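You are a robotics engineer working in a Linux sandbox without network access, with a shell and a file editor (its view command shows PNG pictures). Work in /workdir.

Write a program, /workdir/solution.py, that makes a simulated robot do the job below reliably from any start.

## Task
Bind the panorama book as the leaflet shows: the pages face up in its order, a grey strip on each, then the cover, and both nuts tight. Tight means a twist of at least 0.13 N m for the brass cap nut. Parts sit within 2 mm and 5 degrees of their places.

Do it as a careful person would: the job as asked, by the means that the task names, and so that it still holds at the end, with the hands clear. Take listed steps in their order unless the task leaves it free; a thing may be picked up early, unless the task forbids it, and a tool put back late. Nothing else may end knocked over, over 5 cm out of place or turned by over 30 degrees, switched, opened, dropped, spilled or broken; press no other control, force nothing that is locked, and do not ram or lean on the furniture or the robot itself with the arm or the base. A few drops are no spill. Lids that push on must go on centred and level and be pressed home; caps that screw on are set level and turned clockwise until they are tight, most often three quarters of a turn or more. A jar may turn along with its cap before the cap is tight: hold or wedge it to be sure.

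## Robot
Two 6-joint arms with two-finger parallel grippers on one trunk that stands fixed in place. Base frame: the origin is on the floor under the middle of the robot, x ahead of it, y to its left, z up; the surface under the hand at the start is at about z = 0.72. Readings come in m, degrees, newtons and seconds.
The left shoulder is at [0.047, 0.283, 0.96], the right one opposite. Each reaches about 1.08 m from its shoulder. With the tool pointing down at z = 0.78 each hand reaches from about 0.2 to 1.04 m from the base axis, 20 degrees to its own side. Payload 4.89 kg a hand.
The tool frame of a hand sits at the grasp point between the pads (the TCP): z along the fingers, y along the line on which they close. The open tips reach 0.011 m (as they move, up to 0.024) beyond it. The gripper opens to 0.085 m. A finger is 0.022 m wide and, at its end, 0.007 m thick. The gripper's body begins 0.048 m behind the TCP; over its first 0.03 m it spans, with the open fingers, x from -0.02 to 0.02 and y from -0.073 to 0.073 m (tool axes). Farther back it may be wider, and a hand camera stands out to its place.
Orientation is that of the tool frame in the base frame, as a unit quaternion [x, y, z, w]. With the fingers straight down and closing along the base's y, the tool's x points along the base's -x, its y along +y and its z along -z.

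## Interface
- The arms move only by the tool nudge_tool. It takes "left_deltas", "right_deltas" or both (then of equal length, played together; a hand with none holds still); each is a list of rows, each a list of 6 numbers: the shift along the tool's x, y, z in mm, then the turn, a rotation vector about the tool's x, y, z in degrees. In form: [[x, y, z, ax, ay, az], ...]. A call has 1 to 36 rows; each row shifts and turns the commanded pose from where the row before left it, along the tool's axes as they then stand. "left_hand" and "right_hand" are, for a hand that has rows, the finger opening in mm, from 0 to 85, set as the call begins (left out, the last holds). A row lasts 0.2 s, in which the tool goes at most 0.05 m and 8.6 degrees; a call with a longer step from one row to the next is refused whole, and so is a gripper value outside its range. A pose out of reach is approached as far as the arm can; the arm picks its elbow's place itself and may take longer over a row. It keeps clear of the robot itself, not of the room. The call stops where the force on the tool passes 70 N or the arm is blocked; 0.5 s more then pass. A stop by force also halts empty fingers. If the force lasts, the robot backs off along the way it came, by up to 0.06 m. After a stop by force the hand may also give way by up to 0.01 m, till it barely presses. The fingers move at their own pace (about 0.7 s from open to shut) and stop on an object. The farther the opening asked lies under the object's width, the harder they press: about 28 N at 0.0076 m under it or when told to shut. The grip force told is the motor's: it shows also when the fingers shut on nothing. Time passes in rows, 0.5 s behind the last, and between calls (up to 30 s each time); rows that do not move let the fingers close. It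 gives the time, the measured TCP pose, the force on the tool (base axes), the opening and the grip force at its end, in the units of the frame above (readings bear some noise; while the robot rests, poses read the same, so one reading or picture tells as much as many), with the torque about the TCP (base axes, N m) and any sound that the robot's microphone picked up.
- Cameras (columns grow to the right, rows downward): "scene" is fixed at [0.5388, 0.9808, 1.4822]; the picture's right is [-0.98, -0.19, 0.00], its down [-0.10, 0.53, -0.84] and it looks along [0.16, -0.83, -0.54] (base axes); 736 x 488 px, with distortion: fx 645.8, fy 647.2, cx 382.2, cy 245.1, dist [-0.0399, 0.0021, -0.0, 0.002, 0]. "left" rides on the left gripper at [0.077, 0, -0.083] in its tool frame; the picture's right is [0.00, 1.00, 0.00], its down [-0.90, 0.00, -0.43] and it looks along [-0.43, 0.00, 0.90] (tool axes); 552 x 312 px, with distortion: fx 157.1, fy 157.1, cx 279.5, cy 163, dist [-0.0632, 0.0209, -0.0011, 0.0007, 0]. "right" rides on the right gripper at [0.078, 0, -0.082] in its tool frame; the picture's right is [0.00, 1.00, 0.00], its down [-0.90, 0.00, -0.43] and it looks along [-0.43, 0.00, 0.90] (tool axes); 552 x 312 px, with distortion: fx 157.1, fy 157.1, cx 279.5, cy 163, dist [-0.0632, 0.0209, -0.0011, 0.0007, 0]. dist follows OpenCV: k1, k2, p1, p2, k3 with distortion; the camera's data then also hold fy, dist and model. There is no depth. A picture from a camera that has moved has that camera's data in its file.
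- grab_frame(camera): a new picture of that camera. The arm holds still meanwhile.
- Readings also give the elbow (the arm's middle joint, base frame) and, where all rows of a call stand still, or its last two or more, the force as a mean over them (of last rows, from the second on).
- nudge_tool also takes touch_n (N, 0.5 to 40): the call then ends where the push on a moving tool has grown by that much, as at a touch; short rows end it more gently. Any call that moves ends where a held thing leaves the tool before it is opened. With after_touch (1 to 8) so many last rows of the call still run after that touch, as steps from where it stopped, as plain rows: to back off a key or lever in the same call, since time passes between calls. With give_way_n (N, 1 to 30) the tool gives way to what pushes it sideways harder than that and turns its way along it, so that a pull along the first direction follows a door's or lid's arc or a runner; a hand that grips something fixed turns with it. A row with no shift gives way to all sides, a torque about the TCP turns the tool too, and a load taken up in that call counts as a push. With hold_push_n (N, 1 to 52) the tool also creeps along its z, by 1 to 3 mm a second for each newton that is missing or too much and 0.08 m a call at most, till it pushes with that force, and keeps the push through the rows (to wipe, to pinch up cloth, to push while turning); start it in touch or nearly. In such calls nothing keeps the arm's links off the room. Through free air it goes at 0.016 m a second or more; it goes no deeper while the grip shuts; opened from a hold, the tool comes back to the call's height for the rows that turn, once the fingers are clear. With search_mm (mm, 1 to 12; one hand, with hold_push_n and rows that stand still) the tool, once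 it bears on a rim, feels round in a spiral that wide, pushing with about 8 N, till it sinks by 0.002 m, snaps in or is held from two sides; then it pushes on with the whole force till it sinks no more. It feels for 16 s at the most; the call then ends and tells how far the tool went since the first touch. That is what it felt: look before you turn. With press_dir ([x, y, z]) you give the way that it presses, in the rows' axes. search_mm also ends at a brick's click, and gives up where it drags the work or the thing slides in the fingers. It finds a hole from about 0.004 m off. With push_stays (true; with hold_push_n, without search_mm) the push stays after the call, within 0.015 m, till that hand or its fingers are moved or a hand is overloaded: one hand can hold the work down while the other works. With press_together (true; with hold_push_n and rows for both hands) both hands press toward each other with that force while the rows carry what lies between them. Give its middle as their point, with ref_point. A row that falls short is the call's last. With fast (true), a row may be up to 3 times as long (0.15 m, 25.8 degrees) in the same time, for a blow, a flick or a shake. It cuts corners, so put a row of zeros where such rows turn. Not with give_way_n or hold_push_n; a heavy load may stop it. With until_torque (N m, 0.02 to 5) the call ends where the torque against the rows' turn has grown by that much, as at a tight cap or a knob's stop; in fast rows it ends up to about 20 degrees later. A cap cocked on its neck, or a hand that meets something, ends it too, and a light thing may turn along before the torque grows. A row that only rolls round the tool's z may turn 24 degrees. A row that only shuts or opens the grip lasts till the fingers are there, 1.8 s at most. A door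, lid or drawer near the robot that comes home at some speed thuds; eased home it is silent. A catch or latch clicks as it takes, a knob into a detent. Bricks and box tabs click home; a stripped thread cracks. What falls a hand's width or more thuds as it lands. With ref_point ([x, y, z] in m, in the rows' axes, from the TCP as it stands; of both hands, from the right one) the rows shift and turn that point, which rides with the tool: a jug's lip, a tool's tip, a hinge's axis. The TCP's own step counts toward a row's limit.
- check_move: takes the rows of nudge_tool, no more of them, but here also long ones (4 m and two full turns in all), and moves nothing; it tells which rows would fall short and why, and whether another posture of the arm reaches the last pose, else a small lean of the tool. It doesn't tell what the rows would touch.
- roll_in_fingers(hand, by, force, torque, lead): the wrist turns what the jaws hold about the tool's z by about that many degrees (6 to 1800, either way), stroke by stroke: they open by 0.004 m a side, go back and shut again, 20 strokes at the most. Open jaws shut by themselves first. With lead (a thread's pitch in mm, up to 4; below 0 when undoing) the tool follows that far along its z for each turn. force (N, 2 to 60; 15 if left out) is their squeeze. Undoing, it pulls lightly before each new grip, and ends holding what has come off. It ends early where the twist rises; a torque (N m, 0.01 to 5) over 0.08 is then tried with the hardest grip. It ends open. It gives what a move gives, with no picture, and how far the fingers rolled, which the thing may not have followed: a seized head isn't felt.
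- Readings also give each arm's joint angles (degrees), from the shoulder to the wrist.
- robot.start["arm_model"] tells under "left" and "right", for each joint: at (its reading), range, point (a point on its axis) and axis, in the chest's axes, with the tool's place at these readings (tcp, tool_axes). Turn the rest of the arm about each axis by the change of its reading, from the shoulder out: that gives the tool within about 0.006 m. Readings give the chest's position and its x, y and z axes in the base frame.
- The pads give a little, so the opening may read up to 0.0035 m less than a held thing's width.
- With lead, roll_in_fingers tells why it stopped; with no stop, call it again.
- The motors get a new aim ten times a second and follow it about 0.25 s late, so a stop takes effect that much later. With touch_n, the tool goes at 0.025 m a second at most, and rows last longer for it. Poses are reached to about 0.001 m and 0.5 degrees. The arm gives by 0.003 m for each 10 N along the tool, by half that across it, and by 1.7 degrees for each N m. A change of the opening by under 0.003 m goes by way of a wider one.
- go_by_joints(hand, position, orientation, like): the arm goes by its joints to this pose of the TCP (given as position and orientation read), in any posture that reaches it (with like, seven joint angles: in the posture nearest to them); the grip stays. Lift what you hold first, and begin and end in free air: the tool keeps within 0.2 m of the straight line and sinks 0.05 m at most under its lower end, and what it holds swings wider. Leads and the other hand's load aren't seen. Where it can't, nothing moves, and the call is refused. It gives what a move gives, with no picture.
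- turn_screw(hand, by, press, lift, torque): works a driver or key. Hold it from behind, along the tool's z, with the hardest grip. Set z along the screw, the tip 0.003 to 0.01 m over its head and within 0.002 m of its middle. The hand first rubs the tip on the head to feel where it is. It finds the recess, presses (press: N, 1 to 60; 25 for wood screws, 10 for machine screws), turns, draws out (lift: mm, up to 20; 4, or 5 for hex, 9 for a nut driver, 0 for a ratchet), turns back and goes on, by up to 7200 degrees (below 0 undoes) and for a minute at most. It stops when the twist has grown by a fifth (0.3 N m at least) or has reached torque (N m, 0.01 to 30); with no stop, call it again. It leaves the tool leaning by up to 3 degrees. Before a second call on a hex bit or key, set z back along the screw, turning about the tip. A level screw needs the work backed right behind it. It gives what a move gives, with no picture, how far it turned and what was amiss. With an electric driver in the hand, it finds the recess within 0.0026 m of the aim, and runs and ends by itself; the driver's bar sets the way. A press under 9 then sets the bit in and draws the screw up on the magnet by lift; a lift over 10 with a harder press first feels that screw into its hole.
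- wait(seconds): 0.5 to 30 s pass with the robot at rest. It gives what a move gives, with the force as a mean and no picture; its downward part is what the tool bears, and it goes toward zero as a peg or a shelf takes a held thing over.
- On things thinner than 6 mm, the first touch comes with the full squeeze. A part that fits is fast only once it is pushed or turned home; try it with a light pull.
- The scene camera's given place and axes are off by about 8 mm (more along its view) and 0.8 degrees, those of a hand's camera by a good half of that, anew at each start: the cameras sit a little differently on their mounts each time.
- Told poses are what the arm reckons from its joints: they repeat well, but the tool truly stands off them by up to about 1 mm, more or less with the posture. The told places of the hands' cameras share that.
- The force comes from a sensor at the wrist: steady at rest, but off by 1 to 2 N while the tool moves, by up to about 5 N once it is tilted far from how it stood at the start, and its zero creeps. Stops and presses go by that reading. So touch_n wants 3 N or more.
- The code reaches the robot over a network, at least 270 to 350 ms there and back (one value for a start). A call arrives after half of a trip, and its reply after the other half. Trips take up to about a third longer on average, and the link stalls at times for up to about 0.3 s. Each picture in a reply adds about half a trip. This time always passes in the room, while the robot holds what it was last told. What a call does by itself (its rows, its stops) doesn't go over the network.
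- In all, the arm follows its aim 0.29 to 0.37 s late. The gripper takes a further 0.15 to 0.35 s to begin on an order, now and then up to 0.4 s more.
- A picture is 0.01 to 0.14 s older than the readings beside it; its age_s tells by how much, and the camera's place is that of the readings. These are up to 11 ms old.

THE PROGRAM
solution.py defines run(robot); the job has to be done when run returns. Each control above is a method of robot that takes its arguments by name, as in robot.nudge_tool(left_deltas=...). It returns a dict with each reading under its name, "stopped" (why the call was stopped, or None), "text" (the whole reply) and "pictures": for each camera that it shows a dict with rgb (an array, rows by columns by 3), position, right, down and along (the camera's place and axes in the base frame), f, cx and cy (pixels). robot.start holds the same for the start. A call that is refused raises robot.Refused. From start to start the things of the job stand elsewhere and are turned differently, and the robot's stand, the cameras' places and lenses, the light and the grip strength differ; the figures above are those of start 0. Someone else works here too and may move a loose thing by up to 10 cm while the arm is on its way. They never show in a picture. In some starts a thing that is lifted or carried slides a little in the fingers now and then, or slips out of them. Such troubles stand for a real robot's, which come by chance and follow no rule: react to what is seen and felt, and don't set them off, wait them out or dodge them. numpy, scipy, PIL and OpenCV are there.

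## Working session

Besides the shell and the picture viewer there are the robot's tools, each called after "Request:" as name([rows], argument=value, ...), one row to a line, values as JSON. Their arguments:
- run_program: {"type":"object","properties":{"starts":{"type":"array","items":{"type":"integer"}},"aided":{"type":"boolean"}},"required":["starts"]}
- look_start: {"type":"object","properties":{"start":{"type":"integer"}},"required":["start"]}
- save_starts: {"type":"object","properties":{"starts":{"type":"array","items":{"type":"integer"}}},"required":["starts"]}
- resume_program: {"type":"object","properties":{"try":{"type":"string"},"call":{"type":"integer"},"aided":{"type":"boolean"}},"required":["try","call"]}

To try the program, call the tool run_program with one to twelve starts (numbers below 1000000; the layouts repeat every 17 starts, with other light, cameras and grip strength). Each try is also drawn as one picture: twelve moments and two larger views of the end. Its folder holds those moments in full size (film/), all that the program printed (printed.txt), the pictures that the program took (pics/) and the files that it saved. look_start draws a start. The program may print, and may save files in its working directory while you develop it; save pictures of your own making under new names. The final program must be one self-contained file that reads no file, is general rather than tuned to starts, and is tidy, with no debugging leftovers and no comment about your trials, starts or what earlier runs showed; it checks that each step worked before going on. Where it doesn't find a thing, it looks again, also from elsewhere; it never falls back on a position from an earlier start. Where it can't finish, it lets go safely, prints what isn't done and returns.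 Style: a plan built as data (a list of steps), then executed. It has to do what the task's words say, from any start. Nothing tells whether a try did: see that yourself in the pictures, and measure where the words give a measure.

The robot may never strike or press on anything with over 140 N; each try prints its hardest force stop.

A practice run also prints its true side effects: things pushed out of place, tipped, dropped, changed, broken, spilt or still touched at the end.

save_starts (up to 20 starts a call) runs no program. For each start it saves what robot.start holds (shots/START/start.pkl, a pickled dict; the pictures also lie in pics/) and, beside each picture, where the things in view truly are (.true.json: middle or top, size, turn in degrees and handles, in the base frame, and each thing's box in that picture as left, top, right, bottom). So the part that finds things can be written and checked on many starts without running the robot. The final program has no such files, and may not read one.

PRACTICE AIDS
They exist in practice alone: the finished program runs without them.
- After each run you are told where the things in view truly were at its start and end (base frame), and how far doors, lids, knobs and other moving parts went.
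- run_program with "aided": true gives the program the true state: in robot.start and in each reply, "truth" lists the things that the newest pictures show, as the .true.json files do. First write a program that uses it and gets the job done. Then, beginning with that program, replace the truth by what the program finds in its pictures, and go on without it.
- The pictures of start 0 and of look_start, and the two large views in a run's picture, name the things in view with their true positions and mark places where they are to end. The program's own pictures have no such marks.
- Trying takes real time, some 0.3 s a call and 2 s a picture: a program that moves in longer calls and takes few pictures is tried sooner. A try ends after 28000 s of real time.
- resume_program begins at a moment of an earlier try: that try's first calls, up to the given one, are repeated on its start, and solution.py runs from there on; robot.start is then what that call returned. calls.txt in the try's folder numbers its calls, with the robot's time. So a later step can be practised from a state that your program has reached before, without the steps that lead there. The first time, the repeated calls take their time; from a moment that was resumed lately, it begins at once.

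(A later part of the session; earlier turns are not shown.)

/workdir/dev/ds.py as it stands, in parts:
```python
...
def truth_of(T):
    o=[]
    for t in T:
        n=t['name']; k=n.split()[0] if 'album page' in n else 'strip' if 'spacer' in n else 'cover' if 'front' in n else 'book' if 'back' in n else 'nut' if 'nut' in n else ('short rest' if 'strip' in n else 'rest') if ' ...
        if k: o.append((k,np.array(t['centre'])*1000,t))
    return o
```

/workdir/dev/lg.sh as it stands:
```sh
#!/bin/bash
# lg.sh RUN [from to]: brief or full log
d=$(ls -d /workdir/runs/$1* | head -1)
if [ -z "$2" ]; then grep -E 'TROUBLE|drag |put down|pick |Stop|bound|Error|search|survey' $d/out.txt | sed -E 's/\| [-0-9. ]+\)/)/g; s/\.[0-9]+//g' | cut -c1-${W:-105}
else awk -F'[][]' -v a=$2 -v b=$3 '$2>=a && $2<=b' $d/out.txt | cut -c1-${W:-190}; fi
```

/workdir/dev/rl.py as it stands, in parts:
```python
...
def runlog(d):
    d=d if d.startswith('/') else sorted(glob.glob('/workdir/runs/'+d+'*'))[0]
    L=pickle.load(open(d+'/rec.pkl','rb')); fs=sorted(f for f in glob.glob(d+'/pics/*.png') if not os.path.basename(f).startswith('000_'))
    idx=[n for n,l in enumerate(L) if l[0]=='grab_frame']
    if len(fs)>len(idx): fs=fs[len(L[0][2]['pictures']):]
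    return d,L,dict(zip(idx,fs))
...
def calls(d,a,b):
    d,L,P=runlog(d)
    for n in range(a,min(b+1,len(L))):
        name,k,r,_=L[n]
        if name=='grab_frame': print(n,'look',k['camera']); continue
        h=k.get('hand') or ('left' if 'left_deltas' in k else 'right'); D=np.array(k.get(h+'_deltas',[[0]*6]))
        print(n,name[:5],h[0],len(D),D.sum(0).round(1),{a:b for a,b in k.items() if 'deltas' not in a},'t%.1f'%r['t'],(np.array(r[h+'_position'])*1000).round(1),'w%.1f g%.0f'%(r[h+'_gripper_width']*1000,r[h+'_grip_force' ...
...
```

View /workdir/v/a.png

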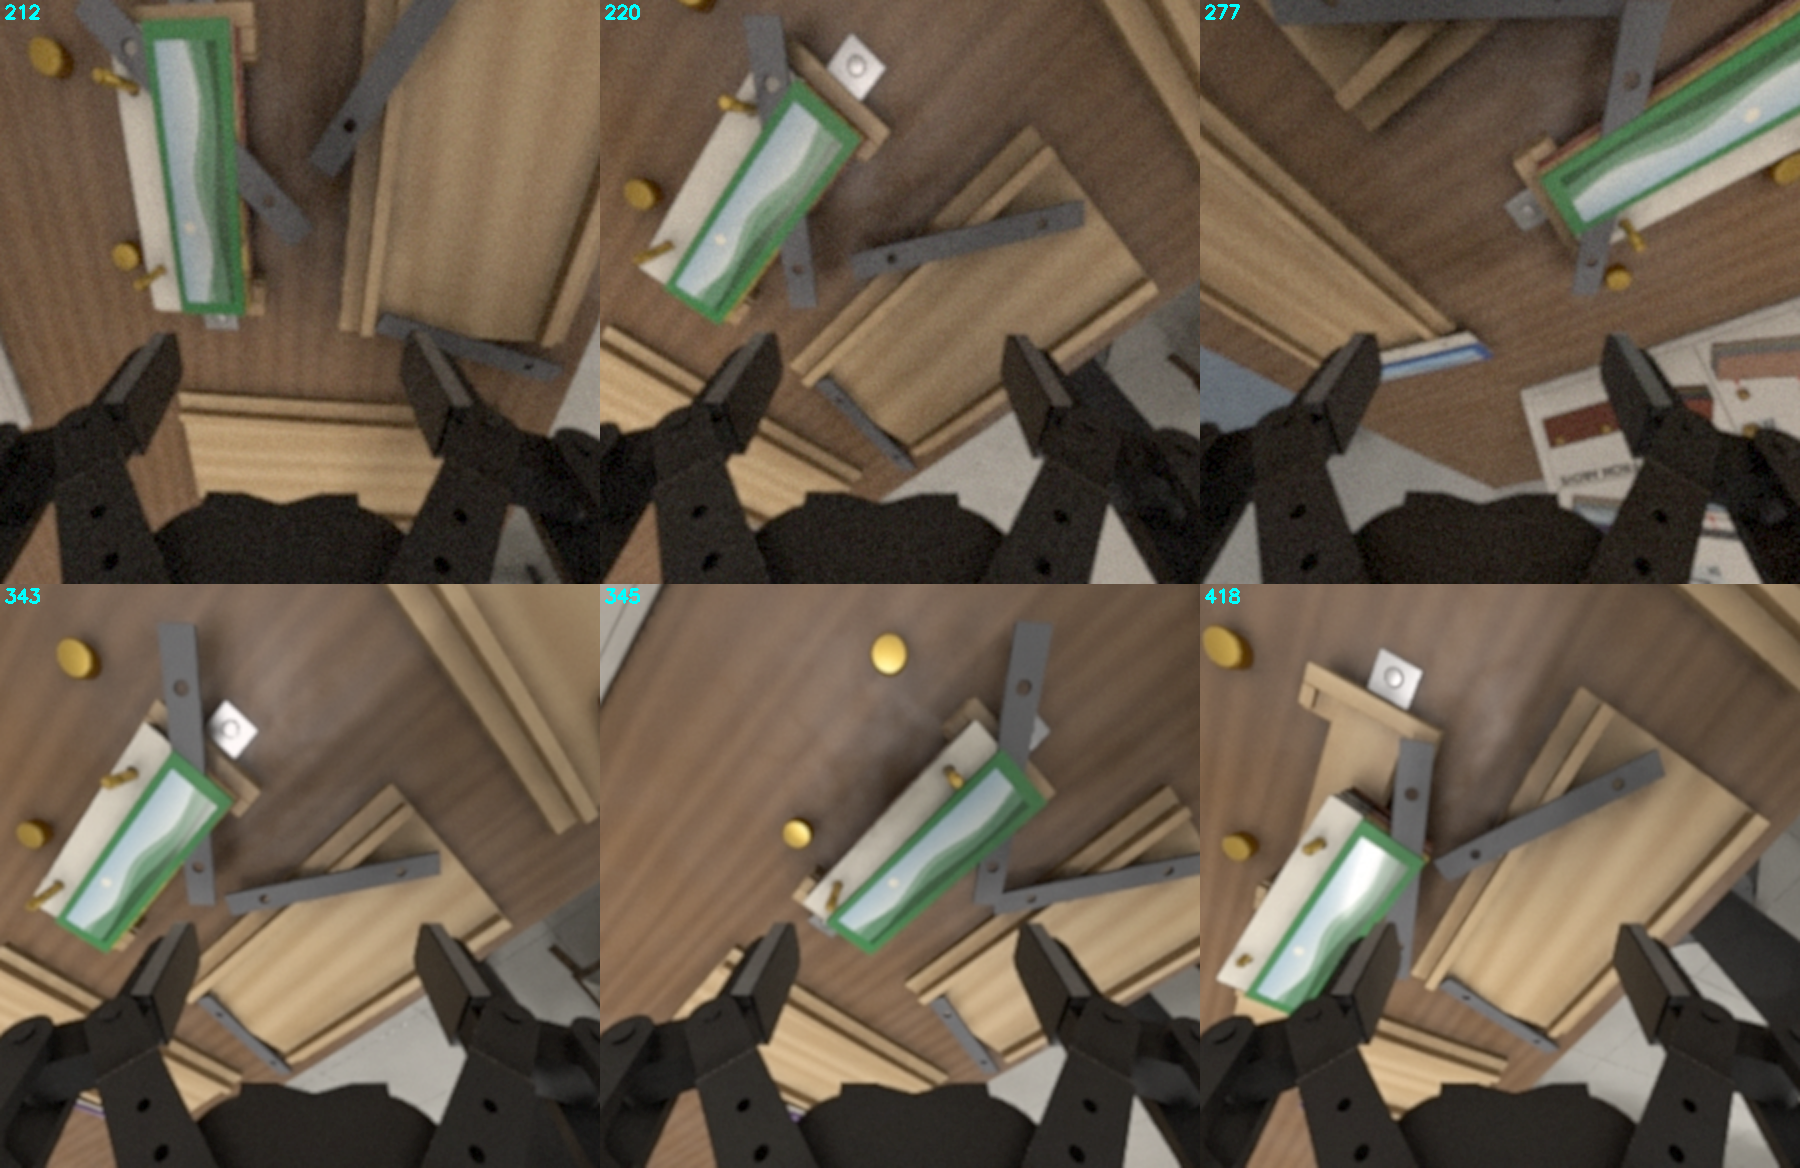

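```bash
cd /workdir/dev; python3 - <<'EOF'
from rl import *
for s in (75,81):
    d,L,P=runlog('037_start%d'%s)
    for n,l in enumerate(L):
        st=l[2].get('stopped') if isinstance(l[2],dict) else None
        if st and ('70' in st or 'block' in st or 'force' in st.lower() and 'grew' not in st): print(s,n,st[:150]); calls('037_start%d'%s,n-3,n+3)
for r,c in (('037_start83',261),('037_start66',244)):
    d,L,P=runlog(r); c=max(i for i in P if i<=c)
    print(r,c,[(k[:5],*(x.round().astype(int).tolist()),round(t['yaw']),round(t['tilt'])) for k,x,t in truth_of(L[c][2].get('truth') or []) if k in ('strip','blue')])
EOF
W=140 ./lg.sh 037_start75 178 226 | grep -v "home \[" | grep -v wedged; W=140 ./lg.sh 037_start81 225 272 | grep -v "home \[" | grep -v wedged; python3 rl.py show 037_start83 196 198 201 203 259 261
```

```text
75 60 stopped in row 15 (left hand): the force on the tool changed by as much as was asked; the commanded pose now lies on the row's line, as far along as t
57 nudge l 5 [49.6 36.7 35.6 -9.7  2.  -0. ] {'left_hand': 48.0} t140.9 [932.4 166.9 769.8] w48.4 g0 [0.7, -0.1, 1.0] 
58 look left
59 nudge l 2 [ 0.5 -0.5  7.1 -0.1  0.   0.1] {} t142.8 [933.3 165.9 763. ] w48.4 g0 [0.6, -0.3, 0.8] 
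60 nudge l 15 [ 0.   0.  23.4  0.   0.   0. ] {'touch_n': 3.5} t146.8 [932.8 165.9 742.9] w48.4 g0 [0.8, 0.2, 2.1] stopped in row 15 (left hand): the force on the tool changed
61 nudge l 3 [0. 0. 0. 0. 0. 0.] {'hold_push_n': 4} t148.3 [932.9 165.8 742.8] w48.4 g1 [0.7, 0.1, 4.5] 
62 nudge l 3 [0. 0. 0. 0. 0. 0.] {'hold_push_n': 4, 'left_hand': 32.5} t150.3 [932.9 165.6 744.4] w37.9 g20 [0.3, 0.4, 4.6] 
63 nudge l 6 [ -0.1  -0.1 -25.    0.    0.    0. ] {} t152.4 [932.9 165.9 767.9] w37.9 g20 [0.5, 0.1, 0.1] 
75 97 stopped in row 12 (left hand): the force on the tool changed by as much as was asked; the commanded pose now lies on the row's line, as far along as t
94 nudge l 5 [ 51.5 -54.3  30.2  -0.   -0.   -0.1] {'left_hand': 26.0} t224.5 [590.1 212.  768.2] w26.0 g0 [-0.2, -0.5, 0.8] 
95 look left
96 nudge l 2 [ 0.4 -0.1  6.7 -0.  -0.  -0. ] {} t226.6 [590.3 211.2 761.8] w26.0 g0 [0.6, -0.5, 1.1] 
97 nudge l 14 [ 0.   0.  22.5  0.   0.   0. ] {'touch_n': 3.5} t229.9 [590.4 211.  743.5] w26.0 g0 [0.2, -0.5, 2.3] stopped in row 12 (left hand): the force on the tool changed
98 nudge l 3 [0. 0. 0. 0. 0. 0.] {'hold_push_n': 4} t231.5 [590.4 211.  743.5] w26.0 g0 [-0.3, -0.3, 3.8] 
99 nudge l 2 [ 0.  -0.  -1.2  0.   0.   0. ] {} t232.9 [590.4 211.  743.6] w26.0 g0 [0.3, -0.5, 1.8] 
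100 nudge l 1 [0. 0. 0. 0. 0. 0.] {'left_hand': 10.5} t235.2 [590.5 211.  744. ] w16.1 g21 [0.5, -0.3, 1.0] 
75 158 stopped in row 14 (left hand): the force on the tool changed by as much as was asked; the commanded pose now lies on the row's line, as far along as t
155 nudge l 28 [ 34.7   0.9  30.1   0.   -0.  180.1] {'left_hand': 22.0} t368.1 [788.6  44.2 796. ] w22.1 g0 [0.2, -0.4, 1.5] 
156 look left
157 nudge l 2 [-1.6 -0.1  7.   0.1  0.1 -0.2] {} t370.2 [789.6  42.1 789.5] w22.1 g0 [-0.3, -0.1, 1.4] 
158 nudge l 14 [ 0.   0.  22.3  0.   0.   0. ] {'touch_n': 3.5} t373.9 [789.2  42.3 769.5] w22.1 g0 [0.4, 0.3, 1.8] stopped in row 14 (left hand): the force on the tool changed
159 nudge l 3 [0. 0. 0. 0. 0. 0.] {'hold_push_n': 4} t375.5 [789.2  42.3 769.4] w22.1 g0 [0.6, 0.6, 3.7] 
160 nudge l 3 [0. 0. 0. 0. 0. 0.] {'hold_push_n': 4, 'left_hand': 18.0} t377.0 [789.5  42.3 769.5] w18.0 g1 [0.2, -0.2, 4.2] 
161 nudge l 3 [0. 0. 0. 0. 0. 0.] {'hold_push_n': 4} t378.6 [789.5  42.3 769.5] w18.0 g0 [0.4, 0.0, 4.3] 
75 177 stopped in row 16 (right hand): the force on the tool changed by as much as was asked; the commanded pose now lies on the row's line, as far along as 
174 nudge l 1 [0. 0. 0. 0. 0. 0.] {'left_hand': 10.5} t409.8 [786.3  57.5 769.7] w16.1 g22 [0.0, -0.9, 1.8] 
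175 nudge l 1 [0. 0. 0. 0. 0. 0.] {'left_hand': 0.0} t411.0 [786.3  57.4 769.7] w16.1 g21 [0.1, -1.1, 1.8] 
176 nudge r 19 [-505.4   55.   417.2  -24.2  -24.2  -90. ] {'right_hand': 0.0} t415.9 [835.7 -15.  801.6] w0.0 g26 [-0.1, 0.3, 1.0] 
177 nudge r 21 [20.3  0.  26.   0.   0.   0. ] {'touch_n': 3.5} t419.8 [835.7 -14.5 777.4] w0.0 g25 [-0.1, -0.4, 1.9] stopped in row 16 (right hand): the force on the tool change
178 nudge r 6 [0. 0. 0. 0. 0. 0.] {'hold_push_n': 35.0, 'press_dir': [0.6156614753256585, -1.3670430905624773e-16, 0.7880107536067219], 'push_stays': True} t422.0 [835.6 -15.5 776.3] w0.0 g25 [-10.1, -1.5, 34.8] 
179 nudge l 33 [-4.1  3.  -1.8  0.   0.  -0.1] {} t429.5 [783.5  57.6 769.4] w16.1 g22 [7.6, -9.4, 2.1] 
180 nudge l 32 [-2.   0.4 -0.9  0.8  0.  -1.8] {} t436.9 [781.9  58.  769.5] w16.1 g22 [6.8, -14.4, 2.3] 
75 183 stopped in row 5 (left hand): the force on the tool changed by as much as was asked; the commanded pose now lies on the row's line, as far along as th
180 nudge l 32 [-2.   0.4 -0.9  0.8  0.  -1.8] {} t436.9 [781.9  58.  769.5] w16.1 g22 [6.8, -14.4, 2.3] 
181 nudge l 32 [-0.1  2.1 -0.   0.3  0.  -0.7] {} t444.3 [780.2  58.3 770.8] w16.1 g21 [5.8, -11.7, 1.5] 
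182 nudge l 31 [-1.3  1.2 -0.6  0.6  0.  -1.2] {} t451.4 [778.   61.1 773.4] w16.1 g23 [1.4, -5.1, 5.0] 
183 nudge l 16 [ -3.6   9.3 -10.4   0.    0.    0. ] {'touch_n': 5} t453.3 [777.8  61.4 774. ] w16.1 g22 [-1.6, 0.3, 4.0] stopped in row 5 (left hand): the force on the tool changed 
184 nudge l 2 [ 3.6 -0.2 -0.6 -0.1  0.6 -0.1] {} t454.7 [777.9  61.2 774.2] w16.1 g22 [-2.3, 6.8, -0.6] 
185 nudge l 33 [-4.1  2.9 -1.9 -0.1 -0.   0.1] {} t462.3 [774.9  62.3 776.5] w15.6 g35 [0.8, 0.2, 5.6] 
186 nudge l 16 [ -3.5   9.4 -10.4   0.    0.    0. ] {'touch_n': 5} t463.6 [774.6  62.3 776.8] w15.1 g35 [6.1, -5.1, -3.3] stopped in row 3 (left hand): the force on the tool changed 
75 186 stopped in row 3 (left hand): the force on the tool changed by as much as was asked; the commanded pose now lies on the row's line, as far along as th
183 nudge l 16 [ -3.6   9.3 -10.4   0.    0.    0. ] {'touch_n': 5} t453.3 [777.8  61.4 774. ] w16.1 g22 [-1.6, 0.3, 4.0] stopped in row 5 (left hand): the force on the tool changed 
184 nudge l 2 [ 3.6 -0.2 -0.6 -0.1  0.6 -0.1] {} t454.7 [777.9  61.2 774.2] w16.1 g22 [-2.3, 6.8, -0.6] 
185 nudge l 33 [-4.1  2.9 -1.9 -0.1 -0.   0.1] {} t462.3 [774.9  62.3 776.5] w15.6 g35 [0.8, 0.2, 5.6] 
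186 nudge l 16 [ -3.5   9.4 -10.4   0.    0.    0. ] {'touch_n': 5} t463.6 [774.6  62.3 776.8] w15.1 g35 [6.1, -5.1, -3.3] stopped in row 3 (left hand): the force on the tool changed 
187 nudge l 2 [ 3.6 -0.7 -1.3  0.1  0.7 -0.2] {} t465.5 [775.7  60.7 779.1] w0.0 g27 [0.5, -1.6, 2.3] stopped in row 2 (left hand): the held thing left the tool; 
188 nudge l 33 [-4.1  2.6 -1.9  0.1  0.  -0.3] {} t473.9 [772.1  63.9 778.3] w0.0 g28 [0.5, -2.0, 1.1] 
189 nudge l 1 [-0.  -0.2  0.9  0.4 -0.  -0.2] {} t475.1 [772.6  64.1 777.5] w0.0 g28 [0.7, -2.3, 2.4] 
75 229 stopped in row 14 (left hand): the force on the tool changed by as much as was asked; the commanded pose now lies on the row's line, as far along as t
226 nudge l 28 [-34.1 -16.3  30.   -0.   -0.  180.2] {'left_hand': 22.0} t619.5 [788.3  23.6 796. ] w22.3 g0 [0.2, -0.9, 0.8] 
227 look left
228 nudge l 2 [-3.   0.   7.1  0.   0.  -0.6] {} t621.4 [789.6  20.8 788.9] w22.3 g0 [0.1, 0.1, 1.1] 
229 nudge l 14 [ 0.   0.  22.3  0.   0.   0. ] {'touch_n': 3.5} t625.1 [789.3  20.8 769.4] w22.3 g0 [0.1, -0.2, 2.1] stopped in row 14 (left hand): the force on the tool changed
230 nudge l 3 [0. 0. 0. 0. 0. 0.] {'hold_push_n': 4} t626.7 [789.4  20.8 769.2] w22.3 g0 [-0.4, 0.2, 5.0] 
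231 nudge l 3 [0. 0. 0. 0. 0. 0.] {'hold_push_n': 4, 'left_hand': 18.0} t628.6 [789.3  20.8 766. ] w18.4 g0 [0.3, -0.2, 1.5] 
232 nudge l 3 [0. 0. 0. 0. 0. 0.] {'hold_push_n': 4} t630.2 [789.3  20.7 764. ] w18.4 g0 [0.1, -0.4, 0.7] 
75 236 stopped in row 17 (right hand): the force on the tool changed by as much as was asked; the commanded pose now lies on the row's line, as far along as 
233 nudge l 3 [0. 0. 0. 0. 0. 0.] {'hold_push_n': 4, 'left_hand': 10.5} t632.5 [789.5  20.6 763.9] w15.6 g18 [0.2, 0.1, 3.4] 
234 nudge l 1 [0. 0. 0. 0. 0. 0.] {'left_hand': 0.0} t634.0 [789.6  20.5 764. ] w15.6 g35 [0.1, 1.1, 4.1] 
235 nudge r 18 [-525.3   48.3  374.9  -19.1  -19.1  -90. ] {'right_hand': 0.0} t639.5 [834.1 -42.2 803.5] w0.0 g26 [-0.3, -0.2, 0.5] 
236 nudge r 21 [16.5  0.  28.6  0.   0.   0. ] {'touch_n': 3.5} t643.7 [833.8 -42.9 777.6] w0.0 g24 [-0.2, 0.8, 1.9] stopped in row 17 (right hand): the force on the tool change
237 nudge r 6 [0. 0. 0. 0. 0. 0.] {'hold_push_n': 35.0, 'press_dir': [0.5, -1.1102230246251564e-16, 0.8660254037844386], 'push_stays': True} t645.9 [834.2 -42.9 776.9] w0.0 g25 [-10.3, -0.8, 35.0] 
238 nudge l 34 [ 4.5 -5.1 -0.1  0.   0.   0. ] {} t653.6 [786.1  20.8 764.6] w16.1 g35 [14.9, -9.0, 1.0] 
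239 nudge l 33 [ 4.5  0.8 -0.  -0.   0.  -4.1] {} t661.2 [783.8  20.5 765. ] w16.1 g35 [11.4, -20.1, 1.0] 
75 265 stopped in row 5 (right hand): the force on the tool passed its limit at 70 N (the readings are from after the stop); the commanded pose is now the me
262 nudge l 31 [ 1.6 -0.3 -0.   0.   0.   0. ] {} t828.4 [754.5  23.6 765.1] w16.1 g35 [15.2, -14.1, -2.3] 
263 nudge l 31 [ 1.7 -0.6 -0.   0.   0.   0. ] {} t835.5 [753.1  24.7 765. ] w16.1 g34 [16.0, -14.1, -1.0] 
264 nudge l 31 [ 1.5 -0.5 -0.   0.   0.   0. ] {} t842.7 [751.8  26.1 765.2] w16.1 g35 [15.4, -13.9, -0.8] 
265 nudge l 31 [ 1.7 -0.6 -0.   0.   0.   0. ] {} t844.5 [751.5  26.2 764.6] w16.1 g35 [0.1, 0.1, 0.9] stopped in row 5 (right hand): the force on the tool passed 
266 nudge l 1 [0. 0. 0. 0. 0. 0.] {} t845.7 [751.6  26.1 764.7] w16.1 g35 [-0.6, 0.6, 1.1] 
267 nudge l 1 [0. 0. 0. 0. 0. 0.] {'left_hand': 22.0} t847.3 [751.6  26.1 764.8] w21.6 g0 [-0.1, 0.2, 1.1] 
268 nudge r 22 [  76.9   -1.7 -166.4   -0.3    0.5    0.3] {} t853.6 [ 836.6 -191.9  881.5] w0.0 g25 [-0.2, 0.1, 0.9] 
75 282 stopped in row 15 (left hand): the force on the tool changed by as much as was asked; the commanded pose now lies on the row's line, as far along as t
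279 nudge l 6 [ 66.6 -60.3  28.4  -6.   -5.   -0.2] {'left_hand': 26.0} t887.9 [669.2  92.1 780.2] w26.0 g0 [0.0, 0.8, 1.0] 
280 look left
281 nudge l 2 [-0.6 -0.3  7.1  0.  -0.   0.1] {} t889.8 [667.9  92.6 773.4] w26.0 g0 [0.7, 0.2, 1.2] 
282 nudge l 15 [ 0.   0.  22.5  0.   0.   0. ] {'touch_n': 3.5} t893.8 [665.3  92.2 753.9] w26.0 g0 [0.2, 0.5, 1.7] stopped in row 15 (left hand): the force on the tool changed
283 nudge l 3 [0. 0. 0. 0. 0. 0.] {'hold_push_n': 4} t895.4 [665.3  92.3 753.9] w26.0 g0 [-0.1, 0.5, 3.7] 
284 nudge l 3 [0. 0. 0. 0. 0. 0.] {'hold_push_n': 4, 'left_hand': 10.5} t897.5 [665.2  92.4 753.7] w16.1 g21 [2.1, 1.8, 3.3] 
285 nudge l 6 [ -2.    2.4 -24.8   0.    0.    0. ] {} t899.7 [665.   91.6 777.7] w16.1 g20 [0.5, 0.5, 1.4] 
75 341 stopped in row 15 (left hand): the force on the tool changed by as much as was asked; the commanded pose now lies on the row's line, as far along as t
338 nudge l 27 [  33.9   43.4   47.1   -0.4    7.6 -178.8] {'left_hand': 26.0} t1025.8 [763.8  29.5 783.5] w25.6 g0 [0.1, 0.7, 1.3] 
339 look left
340 nudge l 2 [-0.7  0.1  6.9 -0.  -0.   0.1] {} t1027.8 [762.   28.7 776.7] w25.6 g0 [0.3, 0.6, 0.9] 
341 nudge l 15 [ 0.   0.  22.5  0.   0.   0. ] {'touch_n': 3.5} t1031.9 [758.5  26.9 756.8] w26.0 g0 [0.2, 0.5, 2.1] stopped in row 15 (left hand): the force on the tool changed
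342 nudge l 3 [0. 0. 0. 0. 0. 0.] {'hold_push_n': 4} t1033.4 [758.7  27.  756.7] w26.0 g0 [0.6, 0.7, 3.9] 
343 nudge l 3 [0. 0. 0. 0. 0. 0.] {'hold_push_n': 4, 'left_hand': 10.5} t1035.4 [758.2  26.4 758.4] w16.1 g22 [-0.7, -0.3, 5.5] 
344 nudge l 6 [ -0.3   5.4 -24.4   0.    0.    0. ] {} t1037.5 [757.9  26.6 782.3] w16.1 g21 [0.5, 0.7, 1.2] 
75 402 stopped in row 13 (left hand): the force on the tool changed by as much as was asked; the commanded pose now lies on the row's line, as far along as t
399 nudge l 5 [54.2 60.8 29.3  6.1 -3.3 -0.1] {'left_hand': 26.0} t1180.4 [701.2  34.4 779.6] w26.4 g0 [0.0, 0.2, 1.4] 
400 look left
401 nudge l 2 [-0.  -0.3  7.   0.   0.  -0.1] {} t1182.4 [702.8  34.  772.4] w26.4 g0 [-0.1, 0.7, 1.6] 
402 nudge l 14 [ 0.   0.  22.5  0.   0.   0. ] {'touch_n': 3.5} t1185.8 [705.2  34.2 753.7] w26.4 g0 [-0.4, 0.3, 2.5] stopped in row 13 (left hand): the force on the tool changed
403 nudge l 3 [0. 0. 0. 0. 0. 0.] {'hold_push_n': 4} t1187.3 [705.2  34.2 753.7] w26.4 g0 [-0.4, 0.2, 4.5] 
404 nudge l 3 [0. 0. 0. 0. 0. 0.] {'hold_push_n': 4, 'left_hand': 10.5} t1189.3 [705.3  33.8 753.8] w16.3 g21 [-0.2, 0.1, 3.9] 
405 nudge l 6 [ -1.4  -2.8 -24.8   0.    0.    0. ] {} t1191.4 [705.6  34.3 778.8] w16.3 g21 [-0.3, 0.3, 1.4] 
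75 468 stopped in row 14 (right hand): the force on the tool changed by as much as was asked; the commanded pose now lies on the row's line, as far along as 
465 nudge r 27 [  21.    32.1   49.7    0.    -0.1 -179.3] {'right_hand': 26.0} t1326.9 [ 932.  -131.5  768.9] w25.6 g0 [0.5, -0.3, -0.7] 
466 look right
467 nudge r 2 [-0.1 -0.3  6.9  0.  -0.  -0.1] {} t1328.9 [ 932.9 -131.2  762.3] w25.6 g0 [-0.2, -0.1, -0.5] 
468 nudge r 14 [ 0.   0.  22.5  0.   0.   0. ] {'touch_n': 3.5} t1332.5 [ 932.9 -131.3  743.7] w25.6 g0 [-0.1, 0.1, 0.3] stopped in row 14 (right hand): the force on the tool change
469 nudge r 3 [0. 0. 0. 0. 0. 0.] {'hold_push_n': 4} t1334.1 [ 933.1 -131.4  743.6] w25.6 g0 [-1.2, -0.6, 4.4] 
470 nudge r 3 [0. 0. 0. 0. 0. 0.] {'hold_push_n': 4, 'right_hand': 10.5} t1336.4 [ 932.8 -131.3  744. ] w16.1 g20 [-0.3, 0.2, 3.1] 
471 nudge r 6 [ -0.1  -0.1 -25.    0.    0.    0. ] {} t1338.8 [ 932.9 -131.1  766.7] w16.1 g20 [0.0, -0.3, -0.7] 
75 499 stopped in row 16 (right hand): the force on the tool changed by as much as was asked; the commanded pose now lies on the row's line, as far along as 
496 nudge r 16 [ 63.4 -25.8  22.9 -12.8 -14.3  89.7] {'right_hand': 62.135526064128385} t1384.4 [ 617.1 -275.3  775.9] w62.4 g0 [-0.8, -1.0, -0.3] 
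497 look right
498 nudge r 2 [-0.5 -0.1  7.  -0.   0.1  0.2] {} t1386.3 [ 619.8 -276.3  769.1] w62.4 g0 [-0.9, -0.7, -0.4] 
499 nudge r 16 [ 0.   0.  23.4  0.   0.   0. ] {'touch_n': 3.5} t1390.4 [ 627.6 -276.7  750.2] w62.4 g0 [-1.2, -0.7, 0.2] stopped in row 16 (right hand): the force on the tool change
500 nudge r 3 [0. 0. 0. 0. 0. 0.] {'hold_push_n': 4} t1392.2 [ 627.6 -276.8  750. ] w62.4 g1 [-2.0, -1.5, 3.3] 
501 nudge r 3 [0. 0. 0. 0. 0. 0.] {'hold_push_n': 4, 'right_hand': 58.135526064128385} t1393.9 [ 627.6 -276.5  749.9] w58.8 g1 [-1.4, -1.0, 2.8] 
502 nudge r 3 [0. 0. 0. 0. 0. 0.] {'hold_push_n': 4} t1395.5 [ 627.1 -276.4  749.5] w58.8 g1 [-2.3, -1.3, 4.3] 
75 556 stopped in row 7 (left hand): the force on the tool changed by as much as was asked; the commanded pose now lies on the row's line, as far along as th
553 look left
554 nudge l 2 [-0.5 -0.2  5.8 -0.3  0.1 -0.2] {} t1507.8 [860.4  45.2 809.4] w17.5 g18 [-0.2, 0.5, 1.8] 
555 look left
556 nudge l 10 [-0. -0.  9.  0.  0.  0.] {'touch_n': 3.5} t1510.6 [860.4  44.5 804.8] w17.5 g17 [0.4, -0.5, 2.4] stopped in row 7 (left hand): the force on the tool changed 
557 nudge l 36 [  0.5   0.1   0.   -0.4  -1.2 300. ] {'hold_push_n': 4, 'until_torque': 0.1} t1518.8 [861.2  44.9 803.9] w17.5 g17 [0.5, 0.4, 2.9] 
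558 nudge l 1 [0. 0. 0. 0. 0. 0.] {'left_hand': 27.0} t1520.4 [861.2  45.  803.9] w26.8 g0 [0.1, 0.8, 1.5] 
559 nudge l 14 [   0.     0.     0.     0.     0.  -299.9] {} t1524.1 [860.7  45.  803.4] w26.8 g0 [-0.3, 0.8, 1.6] 
75 629 stopped in row 9 (right hand): the force on the tool changed by as much as was asked; the commanded pose now lies on the row's line, as far along as t
626 look right
627 nudge r 2 [-0.3 -0.3  0.  -0.1  0.  -0. ] {} t1679.6 [861.7 -44.8 809.2] w18.0 g20 [0.4, -0.5, -0.4] 
628 look right
629 nudge r 10 [-0. -0.  9.  0.  0.  0.] {'touch_n': 3.5} t1682.9 [861.6 -45.  804.6] w18.0 g20 [0.0, -0.5, 0.5] stopped in row 9 (right hand): the force on the tool changed
< truncated lines 126-150 >
...34202014332566877, 7.594372760115068e-17, 0.9396926207859083], 'push_stays': True} t496.0 [835.5 -41.3 782.4] w0.0 g30 [-11.5, 3.0, 35.9] 
226 nudge r 33 [1.5 5.4 0.  0.  0.  0.2] {} t503.6 [ 754.3 -122.9  770.7] w16.0 g40 [7.7, -3.0, -0.1] 
227 nudge r 31 [-0.9  0.6  0.   0.   0.   3.7] {} t510.7 [ 752.8 -119.9  770.9] w16.0 g40 [3.6, 1.0, 0.6] 
81 251 stopped in row 28 (left hand): the force on the tool passed its limit at 70 N (the readings are from after the stop); the commanded pose is now the me
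248 nudge r 31 [0.1 0.9 0.  0.  0.  0. ] {} t661.5 [ 743.9 -103.   771.2] w16.0 g40 [3.5, -5.6, 0.6] 
249 nudge r 31 [ 0.8 -0.   0.   0.   0.   0. ] {} t668.6 [ 743.6 -103.1  771.5] w16.0 g40 [5.8, -3.8, 0.3] 
250 nudge r 31 [-0.5  0.7  0.   0.   0.   0. ] {} t675.7 [ 743.4 -102.6  771.6] w16.0 g40 [5.1, -5.4, 0.0] 
251 nudge r 31 [ 0.  -0.1  0.   0.   0.   0. ] {} t682.1 [ 744.2 -102.   772.5] w16.0 g39 [-0.8, -1.9, 0.3] stopped in row 28 (left hand): the force on the tool passed 
252 nudge r 1 [0. 0. 0. 0. 0. 0.] {} t683.2 [ 744.2 -101.9  772.4] w16.0 g40 [-0.4, -1.8, 0.2] 
253 nudge r 1 [0. 0. 0. 0. 0. 0.] {'right_hand': 26.0} t685.3 [ 744.2 -101.6  772.6] w25.6 g0 [-0.1, 0.8, 0.2] 
254 nudge l 22 [ 103.6    1.2 -150.5    0.6    0.1    0.1] {} t691.5 [838.6 108.3 888.7] w0.0 g31 [-0.2, -0.2, -1.5] 
81 285 stopped in row 17 (left hand): the force on the tool changed by as much as was asked; the commanded pose now lies on the row's line, as far along as t
282 nudge r 1 [0. 0. 0. 0. 0. 0.] {'right_hand': 10.5} t760.8 [ 741.8 -102.8  770.9] w16.0 g23 [0.0, 0.4, 0.9] 
283 nudge r 1 [0. 0. 0. 0. 0. 0.] {'right_hand': 0.0} t762.5 [ 741.8 -102.9  770.9] w16.0 g40 [-0.2, 0.6, 0.6] 
284 nudge l 19 [-572.6 -100.7  388.9   19.1  -19.1   90. ] {'left_hand': 0.0} t767.4 [834.4 -40.2 808.4] w0.0 g30 [-0.3, -1.0, -1.9] 
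285 nudge l 21 [16.5  0.  28.6  0.   0.   0. ] {'touch_n': 3.5} t771.6 [835.  -39.5 783.3] w0.0 g30 [0.0, -0.8, -1.4] stopped in row 17 (left hand): the force on the tool changed
286 nudge l 6 [0. 0. 0. 0. 0. 0.] {'hold_push_n': 35.0, 'press_dir': [0.5, 1.1102230246251564e-16, 0.8660254037844386], 'push_stays': True} t773.7 [835.  -39.1 782.6] w0.0 g30 [-8.9, -0.1, 31.8] 
287 nudge r 34 [4.5 5.4 0.  0.  0.  0.2] {} t778.5 [ 738.6 -101.4  772.4] w16.0 g39 [-0.6, -1.2, -0.3] stopped in row 20 (left hand): the force on the tool passed 
288 nudge r 1 [0. 0. 0. 0. 0. 0.] {} t779.6 [ 738.5 -101.3  772.7] w16.0 g40 [-0.4, -1.4, -1.2] 
81 287 stopped in row 20 (left hand): the force on the tool passed its limit at 70 N (the readings are from after the stop); the commanded pose is now the me
284 nudge l 19 [-572.6 -100.7  388.9   19.1  -19.1   90. ] {'left_hand': 0.0} t767.4 [834.4 -40.2 808.4] w0.0 g30 [-0.3, -1.0, -1.9] 
285 nudge l 21 [16.5  0.  28.6  0.   0.   0. ] {'touch_n': 3.5} t771.6 [835.  -39.5 783.3] w0.0 g30 [0.0, -0.8, -1.4] stopped in row 17 (left hand): the force on the tool changed
286 nudge l 6 [0. 0. 0. 0. 0. 0.] {'hold_push_n': 35.0, 'press_dir': [0.5, 1.1102230246251564e-16, 0.8660254037844386], 'push_stays': True} t773.7 [835.  -39.1 782.6] w0.0 g30 [-8.9, -0.1, 31.8] 
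287 nudge r 34 [4.5 5.4 0.  0.  0.  0.2] {} t778.5 [ 738.6 -101.4  772.4] w16.0 g39 [-0.6, -1.2, -0.3] stopped in row 20 (left hand): the force on the tool passed 
288 nudge r 1 [0. 0. 0. 0. 0. 0.] {} t779.6 [ 738.5 -101.3  772.7] w16.0 g40 [-0.4, -1.4, -1.2] 
289 nudge r 1 [0. 0. 0. 0. 0. 0.] {'right_hand': 26.0} t781.1 [ 738.5 -101.1  772.8] w25.6 g0 [0.1, 0.5, 0.3] 
290 nudge l 22 [  76.9    0.6 -166.9    0.2    0.4   -0.7] {} t786.5 [836.6 113.1 887.4] w0.0 g30 [0.0, -1.0, -1.9] 
81 327 stopped in row 16 (right hand): the force on the tool changed by as much as was asked; the commanded pose now lies on the row's line, as far along as 
324 nudge r 6 [ 52.5 -44.8  35.1  18.7  -0.7   0. ] {'right_hand': 48.0} t851.2 [ 878.4 -244.2  780. ] w48.0 g0 [0.4, 1.9, 1.5] 
325 look right
326 nudge r 2 [ 0.  -0.1  6.9 -0.  -0.  -0. ] {} t853.1 [ 876.  -244.4  773.5] w48.0 g0 [0.6, 1.9, 1.4] 
327 nudge r 16 [ 0.   0.  23.4  0.   0.   0. ] {'touch_n': 3.5} t857.2 [ 869.9 -244.2  755.4] w48.0 g0 [0.8, 1.8, 2.6] stopped in row 16 (right hand): the force on the tool change
328 nudge r 3 [0. 0. 0. 0. 0. 0.] {'hold_push_n': 4} t858.8 [ 869.3 -244.   755. ] w48.0 g0 [0.6, 1.9, 3.6] 
329 nudge r 3 [0. 0. 0. 0. 0. 0.] {'hold_push_n': 4, 'right_hand': 32.5} t861.2 [ 869.7 -243.8  756.3] w38.7 g23 [0.1, 1.8, 3.7] 
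330 nudge r 6 [ -0.3  -8.  -23.7   0.    0.    0. ] {} t863.4 [ 869.6 -243.6  779.1] w38.7 g23 [0.0, 2.3, 0.3] 
81 363 stopped in row 15 (right hand): the force on the tool changed by as much as was asked; the commanded pose now lies on the row's line, as far along as 
360 nudge r 6 [ 67.4 -56.6  30.7  -1.3  -5.6   1.1] {'right_hand': 26.0} t916.8 [616.9  29.6 786.9] w25.9 g0 [-0.3, 1.4, 0.9] 
361 look right
362 nudge r 2 [-0.3 -0.4  6.9  0.1  0.  -0.2] {} t918.8 [615.9  30.4 781.1] w25.9 g0 [-0.6, 1.7, 0.7] 
363 nudge r 15 [ 0.   0.  22.5  0.   0.   0. ] {'touch_n': 3.5} t922.6 [614.   31.  761.7] w25.9 g0 [-0.7, 1.3, 1.0] stopped in row 15 (right hand): the force on the tool change
364 nudge r 3 [0. 0. 0. 0. 0. 0.] {'hold_push_n': 4} t924.1 [614.1  31.1 761.6] w25.9 g1 [-1.5, 0.6, 4.8] 
365 nudge r 3 [0. 0. 0. 0. 0. 0.] {'hold_push_n': 4, 'right_hand': 10.5} t926.0 [614.2  31.1 762.1] w16.0 g27 [-1.1, 0.4, 3.7] 
366 nudge r 6 [ -2.4   0.5 -24.9   0.    0.    0. ] {} t928.2 [614.1  30.7 786. ] w16.0 g26 [-0.4, 0.9, 0.5] 
81 431 stopped in row 15 (right hand): the force on the tool changed by as much as was asked; the commanded pose now lies on the row's line, as far along as 
428 nudge r 6 [ 95.3 -57.9  21.4  -3.3  -2.1  -0.2] {'right_hand': 26.0} t1056.1 [638.8 -59.4 786.5] w25.9 g0 [-0.2, 0.3, 0.2] 
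429 look right
430 nudge r 2 [-0.4 -0.2  7.2  0.  -0.   0. ] {} t1058.0 [640.  -59.1 779.5] w25.9 g0 [-0.1, 0.7, 1.4] 
431 nudge r 15 [ 0.   0.  22.5  0.   0.   0. ] {'touch_n': 3.5} t1061.8 [640.3 -57.1 760.7] w25.9 g0 [0.2, 0.2, 1.0] stopped in row 15 (right hand): the force on the tool change
432 nudge r 3 [0. 0. 0. 0. 0. 0.] {'hold_push_n': 4} t1063.3 [640.4 -57.2 760.6] w26.2 g0 [-0.8, -0.2, 5.1] 
433 nudge r 3 [0. 0. 0. 0. 0. 0.] {'hold_push_n': 4, 'right_hand': 10.5} t1065.3 [639.6 -56.8 761. ] w16.0 g26 [-1.1, 0.5, 5.4] 
434 nudge r 6 [ -1.    1.5 -24.9   0.    0.    0. ] {} t1067.4 [639.3 -57.3 784.7] w16.0 g26 [0.0, 0.5, 0.3] 
81 456 stopped in row 14 (right hand): the force on the tool changed by as much as was asked; the commanded pose now lies on the row's line, as far along as 
453 nudge r 5 [47.1 46.1 38.  -9.2 -0.5  0.1] {'right_hand': 66.13552606412838} t1107.2 [ 662.7 -324.   778.1] w66.6 g0 [0.2, 0.7, 1.1] 
454 look right
455 nudge r 2 [-0.3  0.1  6.8  0.   0.  -0.1] {} t1109.1 [ 662.8 -322.   772. ] w66.6 g0 [0.4, -0.3, 1.0] 
456 nudge r 15 [ 0.   0.  24.4  0.   0.   0. ] {'touch_n': 3.5} t1112.8 [ 661.9 -319.1  751.6] w66.6 g0 [0.1, 1.0, 1.6] stopped in row 14 (right hand): the force on the tool change
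457 nudge r 3 [0. 0. 0. 0. 0. 0.] {'hold_push_n': 4} t1114.3 [ 662.  -319.5  751.2] w66.9 g1 [-0.3, 0.4, 4.6] 
458 nudge r 3 [0. 0. 0. 0. 0. 0.] {'hold_push_n': 4, 'right_hand': 50.635526064128385} t1116.8 [ 662.5 -319.1  753.2] w56.3 g23 [2.0, 1.5, 5.9] 
459 nudge r 6 [ -0.2   4.  -24.7   0.    0.    0. ] {} t1118.9 [ 661.1 -319.3  775.6] w56.3 g24 [0.3, 0.8, 0.2] 
81 517 stopped in row 10 (right hand): the force on the tool changed by as much as was asked; the commanded pose now lies on the row's line, as far along as 
514 look right
515 nudge r 2 [-0.3  0.3  0.  -0.2  0.   0.3] {} t1235.2 [862.   -5.4 810.3] w17.9 g23 [-0.4, 0.1, 0.5] 
516 look right
517 nudge r 10 [-0. -0.  9.  0.  0.  0.] {'touch_n': 3.5} t1238.7 [861.6  -4.9 805. ] w17.9 g23 [-0.6, -0.2, 0.7] stopped in row 10 (right hand): the force on the tool change
518 nudge r 36 [ -0.5   8.    0.   -0.1  -0.4 300. ] {'hold_push_n': 4, 'until_torque': 0.1} t1246.8 [860.8  -3.6 803.9] w17.9 g23 [-0.1, 0.1, 5.2] 
519 nudge r 1 [0. 0. 0. 0. 0. 0.] {'right_hand': 27.0} t1248.8 [860.7  -3.6 803.9] w27.2 g0 [-0.3, 0.4, 0.7] 
520 nudge r 14 [   0.     0.     0.     0.     0.  -300.2] {} t1252.6 [860.9  -3.8 802.4] w27.2 g0 [-0.5, -0.1, 0.5] 
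81 568 stopped in row 15 (left hand): the force on the tool changed by as much as was asked; the commanded pose now lies on the row's line, as far along as t
565 nudge l 12 [ 133.5 -241.4   70.9    7.7   13.2  -60.7] {'left_hand': 28.0} t1369.9 [985.  128.5 771.8] w28.2 g0 [-0.4, -0.8, -2.1] 
566 look left
567 nudge l 2 [-0.6 -0.3  7.1 -0.  -0.  -0.1] {} t1371.8 [985.8 128.6 764.2] w28.2 g0 [-0.1, -0.5, -1.6] 
568 nudge l 15 [ 0.   0.  22.6  0.   0.   0. ] {'touch_n': 3.5} t1376.2 [991.3 126.4 745.7] w28.2 g0 [0.0, -0.5, -0.4] stopped in row 15 (left hand): the force on the tool changed
569 nudge l 3 [0. 0. 0. 0. 0. 0.] {'hold_push_n': 4} t1377.8 [991.8 126.  745.6] w28.2 g0 [-1.3, -0.1, 4.8] 
570 nudge l 3 [0. 0. 0. 0. 0. 0.] {'hold_push_n': 4, 'left_hand': 12.5} t1379.7 [991.8 125.7 746.1] w17.9 g24 [-1.3, -0.1, 3.3] 
571 nudge l 6 [  7.  -0. -24.   0.   0.   0.] {} t1381.8 [991.6 125.7 767.7] w17.9 g24 [0.3, -0.6, -2.1] 
81 599 stopped in row 8 (right hand): the force on the tool changed by as much as was asked; the commanded pose now lies on the row's line, as far along as t
596 look right
597 nudge r 2 [ 0.4  0.2  0.1 -0.  -0.3 -0.1] {} t1435.7 [860.8 -95.7 810.7] w17.6 g23 [-0.3, 0.3, 0.7] 
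598 look right
599 nudge r 10 [0. 0. 9. 0. 0. 0.] {'touch_n': 3.5} t1438.8 [860.5 -95.3 805.2] w17.6 g23 [-0.4, 1.2, 1.3] stopped in row 8 (right hand): the force on the tool changed
600 nudge r 36 [ -0.8   0.7   0.    0.6   0.  300. ] {'hold_push_n': 4, 'until_torque': 0.1} t1446.9 [860.6 -95.4 804.2] w17.6 g23 [-0.7, -0.2, 5.4] 
601 nudge r 1 [0. 0. 0. 0. 0. 0.] {'right_hand': 27.0} t1449.0 [860.5 -95.4 804.2] w26.9 g0 [-0.4, 0.0, 0.6] 
602 nudge r 14 [   0.    0.    0.    0.    0. -300.] {} t1452.7 [860.4 -95.3 802.9] w26.9 g0 [-0.3, 0.3, 0.5] 
037_start83 261 [('strip', 678, 84, 722, 173, 0), ('strip', 850, -144, 753, 112, 1), ('strip', 698, -40, 739, -3, 0), ('blue', 866, -252, 739, 59, 25), ('strip', 860, -49, 750, 90, 0), ('strip', 860, -50, 745, 90, 0)]
037_start66 244 [('strip', 678, 84, 722, 173, 0), ('strip', 851, -145, 754, 112, 1), ('strip', 860, -51, 756, 90, 0), ('blue', 866, -252, 739, 59, 25), ('strip', 860, -50, 750, -90, 0), ('strip', 860, -50, 745, 90, 0)]
[178]   draw [-0.94  0.35  0.  ] [14.5 35. ] [ 0.4 -1.4  1.8] -0.04
[179]     2 [9.5 5. ] 0.24 0.1 [-2.8  0.2 -0.3] 16.1 [-11.0, 0.8, 35.3] None
[180]     3 [14.3  2.5] 0.09 2.0 [-4.4  0.6 -0.2] 16.1 [-10.8, 2.4, 35.0] None
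[181]     4 [11.4  2.1] 0.17 2.7 [-6.1  0.9  1.1] 16.1 [-10.4, 2.6, 34.9] None
[182]     5 [ 3.8 -0.2] -0.02 4.1 [-8.3  3.7  3.7] 16.1 [-7.2, 0.0, 35.4] None
[182]     probe [ 3.8 -0.2]
[185]     6 [-1.4  0.9] 0.04 3.9 [-11.4   4.9   6.8] 15.6 [-4.4, 1.1, 35.1] None
[185]     probe [-1.4  0.9]
[188]     7 [ 0.6 -0.1] 0.01 4.2 [-14.2   6.5   8.6] 0.0 [-4.2, 1.0, 34.6] None
[197] inspect l strip [794.   2. 758.] -> [([797.5, -4.1, 747.9], 0, 0.67)]
[197]   moves [('str', -4, 'l', 'g', 4.8), ('str', -4, 'r', 'g', 15.1)]
[197] pick strip left (797.5 -4.1 746.1 | 0.0 0.0 108.5) 0.67 cost 1.8 w 16/22 True (30.0 -0.0 24.8 | 0.0 -0.0 180.0)
[199]   last look (-3.4 -0.4 0.0 | 0.0 0.0 0.3) 1.00 0.63
[199] TROUBLE the strip part has moved
[200]   moves [('str', -4, 'l', 'g', 5.8), ('str', -4, 'r', 'g', 15.1)]
[204] inspect l strip [797.  -4. 748.] -> [([797.7, -4.4, 747.9], 0, 0.68)]
[204]   moves [('str', -4, 'l', 'g', 4.8), ('str', -4, 'r', 'g', 16.9)]
[204] pick strip left (797.7 -4.4 746.1 | 0.0 0.0 108.2) 0.68 cost 1.8 w 16/22 True (30.0 -0.0 24.8 | 0.0 -0.0 180.0)
[206]   last look (-3.1 -0.2 0.0 | 0.0 0.0 0.6) 1.00 0.64
[206] TROUBLE the strip part has moved
[207]   moves [('str', -4, 'l', 'g', 5.8), ('str', -4, 'r', 'g', 16.9)]
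[211] inspect l strip [798.  -4. 748.] -> [([797.7, -4.1, 747.9], 0, 0.68)]
[211]   moves [('str', -4, 'l', 'g', 4.8), ('str', -4, 'r', 'g', 15.6)]
[211] pick strip left (797.7 -4.1 746.1 | 0.0 0.0 108.5) 0.68 cost 1.8 w 16/22 True (30.0 -0.0 24.8 | 0.0 -0.0 180.0)
[213]   last look (-3.3 -0.3 0.0 | 0.0 0.0 0.4) 1.00 0.63
[213] TROUBLE the strip part has moved
[214]   moves [('str', -4, 'l', 'g', 5.8), ('str', -4, 'r', 'g', 15.6)]
[218] inspect l strip [798.  -4. 748.] -> [([797.6, -4.3, 747.9], 0, 0.68)]
[218]   moves [('str', -4, 'l', 'g', 4.8), ('str', -4, 'r', 'g', 15.1)]
[218] pick strip left (797.6 -4.3 746.1 | 0.0 0.0 108.4) 0.68 cost 1.8 w 16/22 True (30.0 -0.0 24.8 | 0.0 -0.0 180.0)
[220]   last look (-3.3 -0.4 0.0 | 0.0 0.0 0.4) 1.00 0.64
[220] TROUBLE the strip part has moved
[221]   moves [('str', -4, 'l', 'g', 5.8), ('str', -4, 'r', 'g', 15.1)]
[225] inspect l strip [798.  -4. 748.] -> [([797.7, -4.5, 747.9], 0, 0.68)]
[225]   moves [('str', -4, 'l', 'g', 4.8), ('str', -4, 'r', 'g', 16.9)]
[225] pick strip left (797.7 -4.5 746.1 | 0.0 0.0 108.3) 0.68 cost 1.8 w 16/22 True (30.0 -0.0 24.8 | 0.0 -0.0 180.0)
[225]   draw [-0.53  0.85  0.  ] [ 3.1 35. ] [ 0.3 -0.1  0.5] 0.01
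[226]     2 [5.1 6.1] -0.46 -0.2 [-2.1  1.3 -0.3] 16.0 [-12.1, 3.7, 36.3] None
[227]     3 [3.5 0.4] -0.03 -3.9 [-3.6  4.3 -0.1] 16.0 [-10.0, 3.2, 35.3] None
[228]     4 [1.4 6. ] -0.48 -4.2 [-4.8  6.7 -0.1] 16.0 [-10.2, 3.8, 35.4] None
[229]     5 [5.1 0.5] -0.04 -8.0 [-6.   9.   0.1] 16.0 [-10.1, 3.1, 34.9] None
[230]     6 [-0.7  6.1] -0.44 -8.3 [-6.8 11.8 -0.8] 16.0 [-9.7, 3.6, 35.1] None
[231]     7 [4.9 0.6] -0.11 -11.8 [-8.2 14.2 -0.8] 16.0 [-10.1, 3.0, 35.0] None
[232]     8 [1.5 6.6] -0.46 -12.0 [-9.1 16.8 -1. ] 16.0 [-9.6, 3.2, 35.1] None
[233]     9 [3.  6.9] -0.49 -12.0 [-9.4 17.3 -1.2] 16.0 [-9.6, 4.1, 35.3] None
[234]     10 [2.9 6.6] -0.45 -12.0 [-9.4 17.4 -1.1] 16.0 [-9.6, 3.8, 35.1] None
[235]     11 [5.1 6.6] -0.48 -12.0 [-9.7 17.9 -0.8] 16.0 [-9.8, 4.8, 35.1] None
[236]     12 [0.3 6.4] -0.48 -12.0 [-9.6 18.1 -1. ] 16.0 [-9.5, 4.1, 34.7] None
[237]     13 [3.6 6.7] -0.50 -12.0 [-10.   18.4  -0.8] 16.0 [-9.6, 4.7, 34.9] None
[239]     15 [2.1 6.4] -0.48 -12.0 [-10.5  18.8  -0.8] 16.0 [-9.3, 4.5, 35.3] None
[244]     20 [3.1 5.5] -0.43 -12.0 [-11.5  19.9  -0.4] 16.0 [-9.3, 4.5, 34.9] None
[249]     25 [4.2 5.2] -0.45 -12.0 [-12.8  21.1   0.5] 16.0 [-9.2, 4.3, 34.7] None
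[260] inspect r strip [ 743. -103.  751.] -> [([755.0, -100.4, 749.6], 0, 0.37)]
[260]   moves [('str', -100, 'r', 'g', 1.0), ('str', -100, 'l', 'g', 5.1)]
[260] pick strip right (755.0 -100.4 747.8 | 0.0 0.0 19.7) 0.37 cost 0.0 w 16/26 False (-0.0 0.0 22.8 | -0.0 -0.0 0.0)
[262]   last look (1.1 0.9 0.0 | 0.0 0.0 -3.4) 1.00 0.77
[265]   no touch (-0.7 0.4 -0.5 | 0.1 0.2 -0.3) growth 0.5
[266]   grip 16.0 23.2 (-0.6 -0.0 -0.9 | 0.2 -0.4 -0.2) [-0.3 -1.1  2.9]
[267]   brace (835.5 -35.8 782.6 | 142.0 -0.0 -0.0) (0.0 -4.0 22.3 | 105.3 105.5 36.3) [29.]
[271] TROUBLE the left arm stopped: fell short
[272]   moves [('str', -99, 'r', 'g', 4.2), ('str', -99, 'l', 'g', 7.1)]
```

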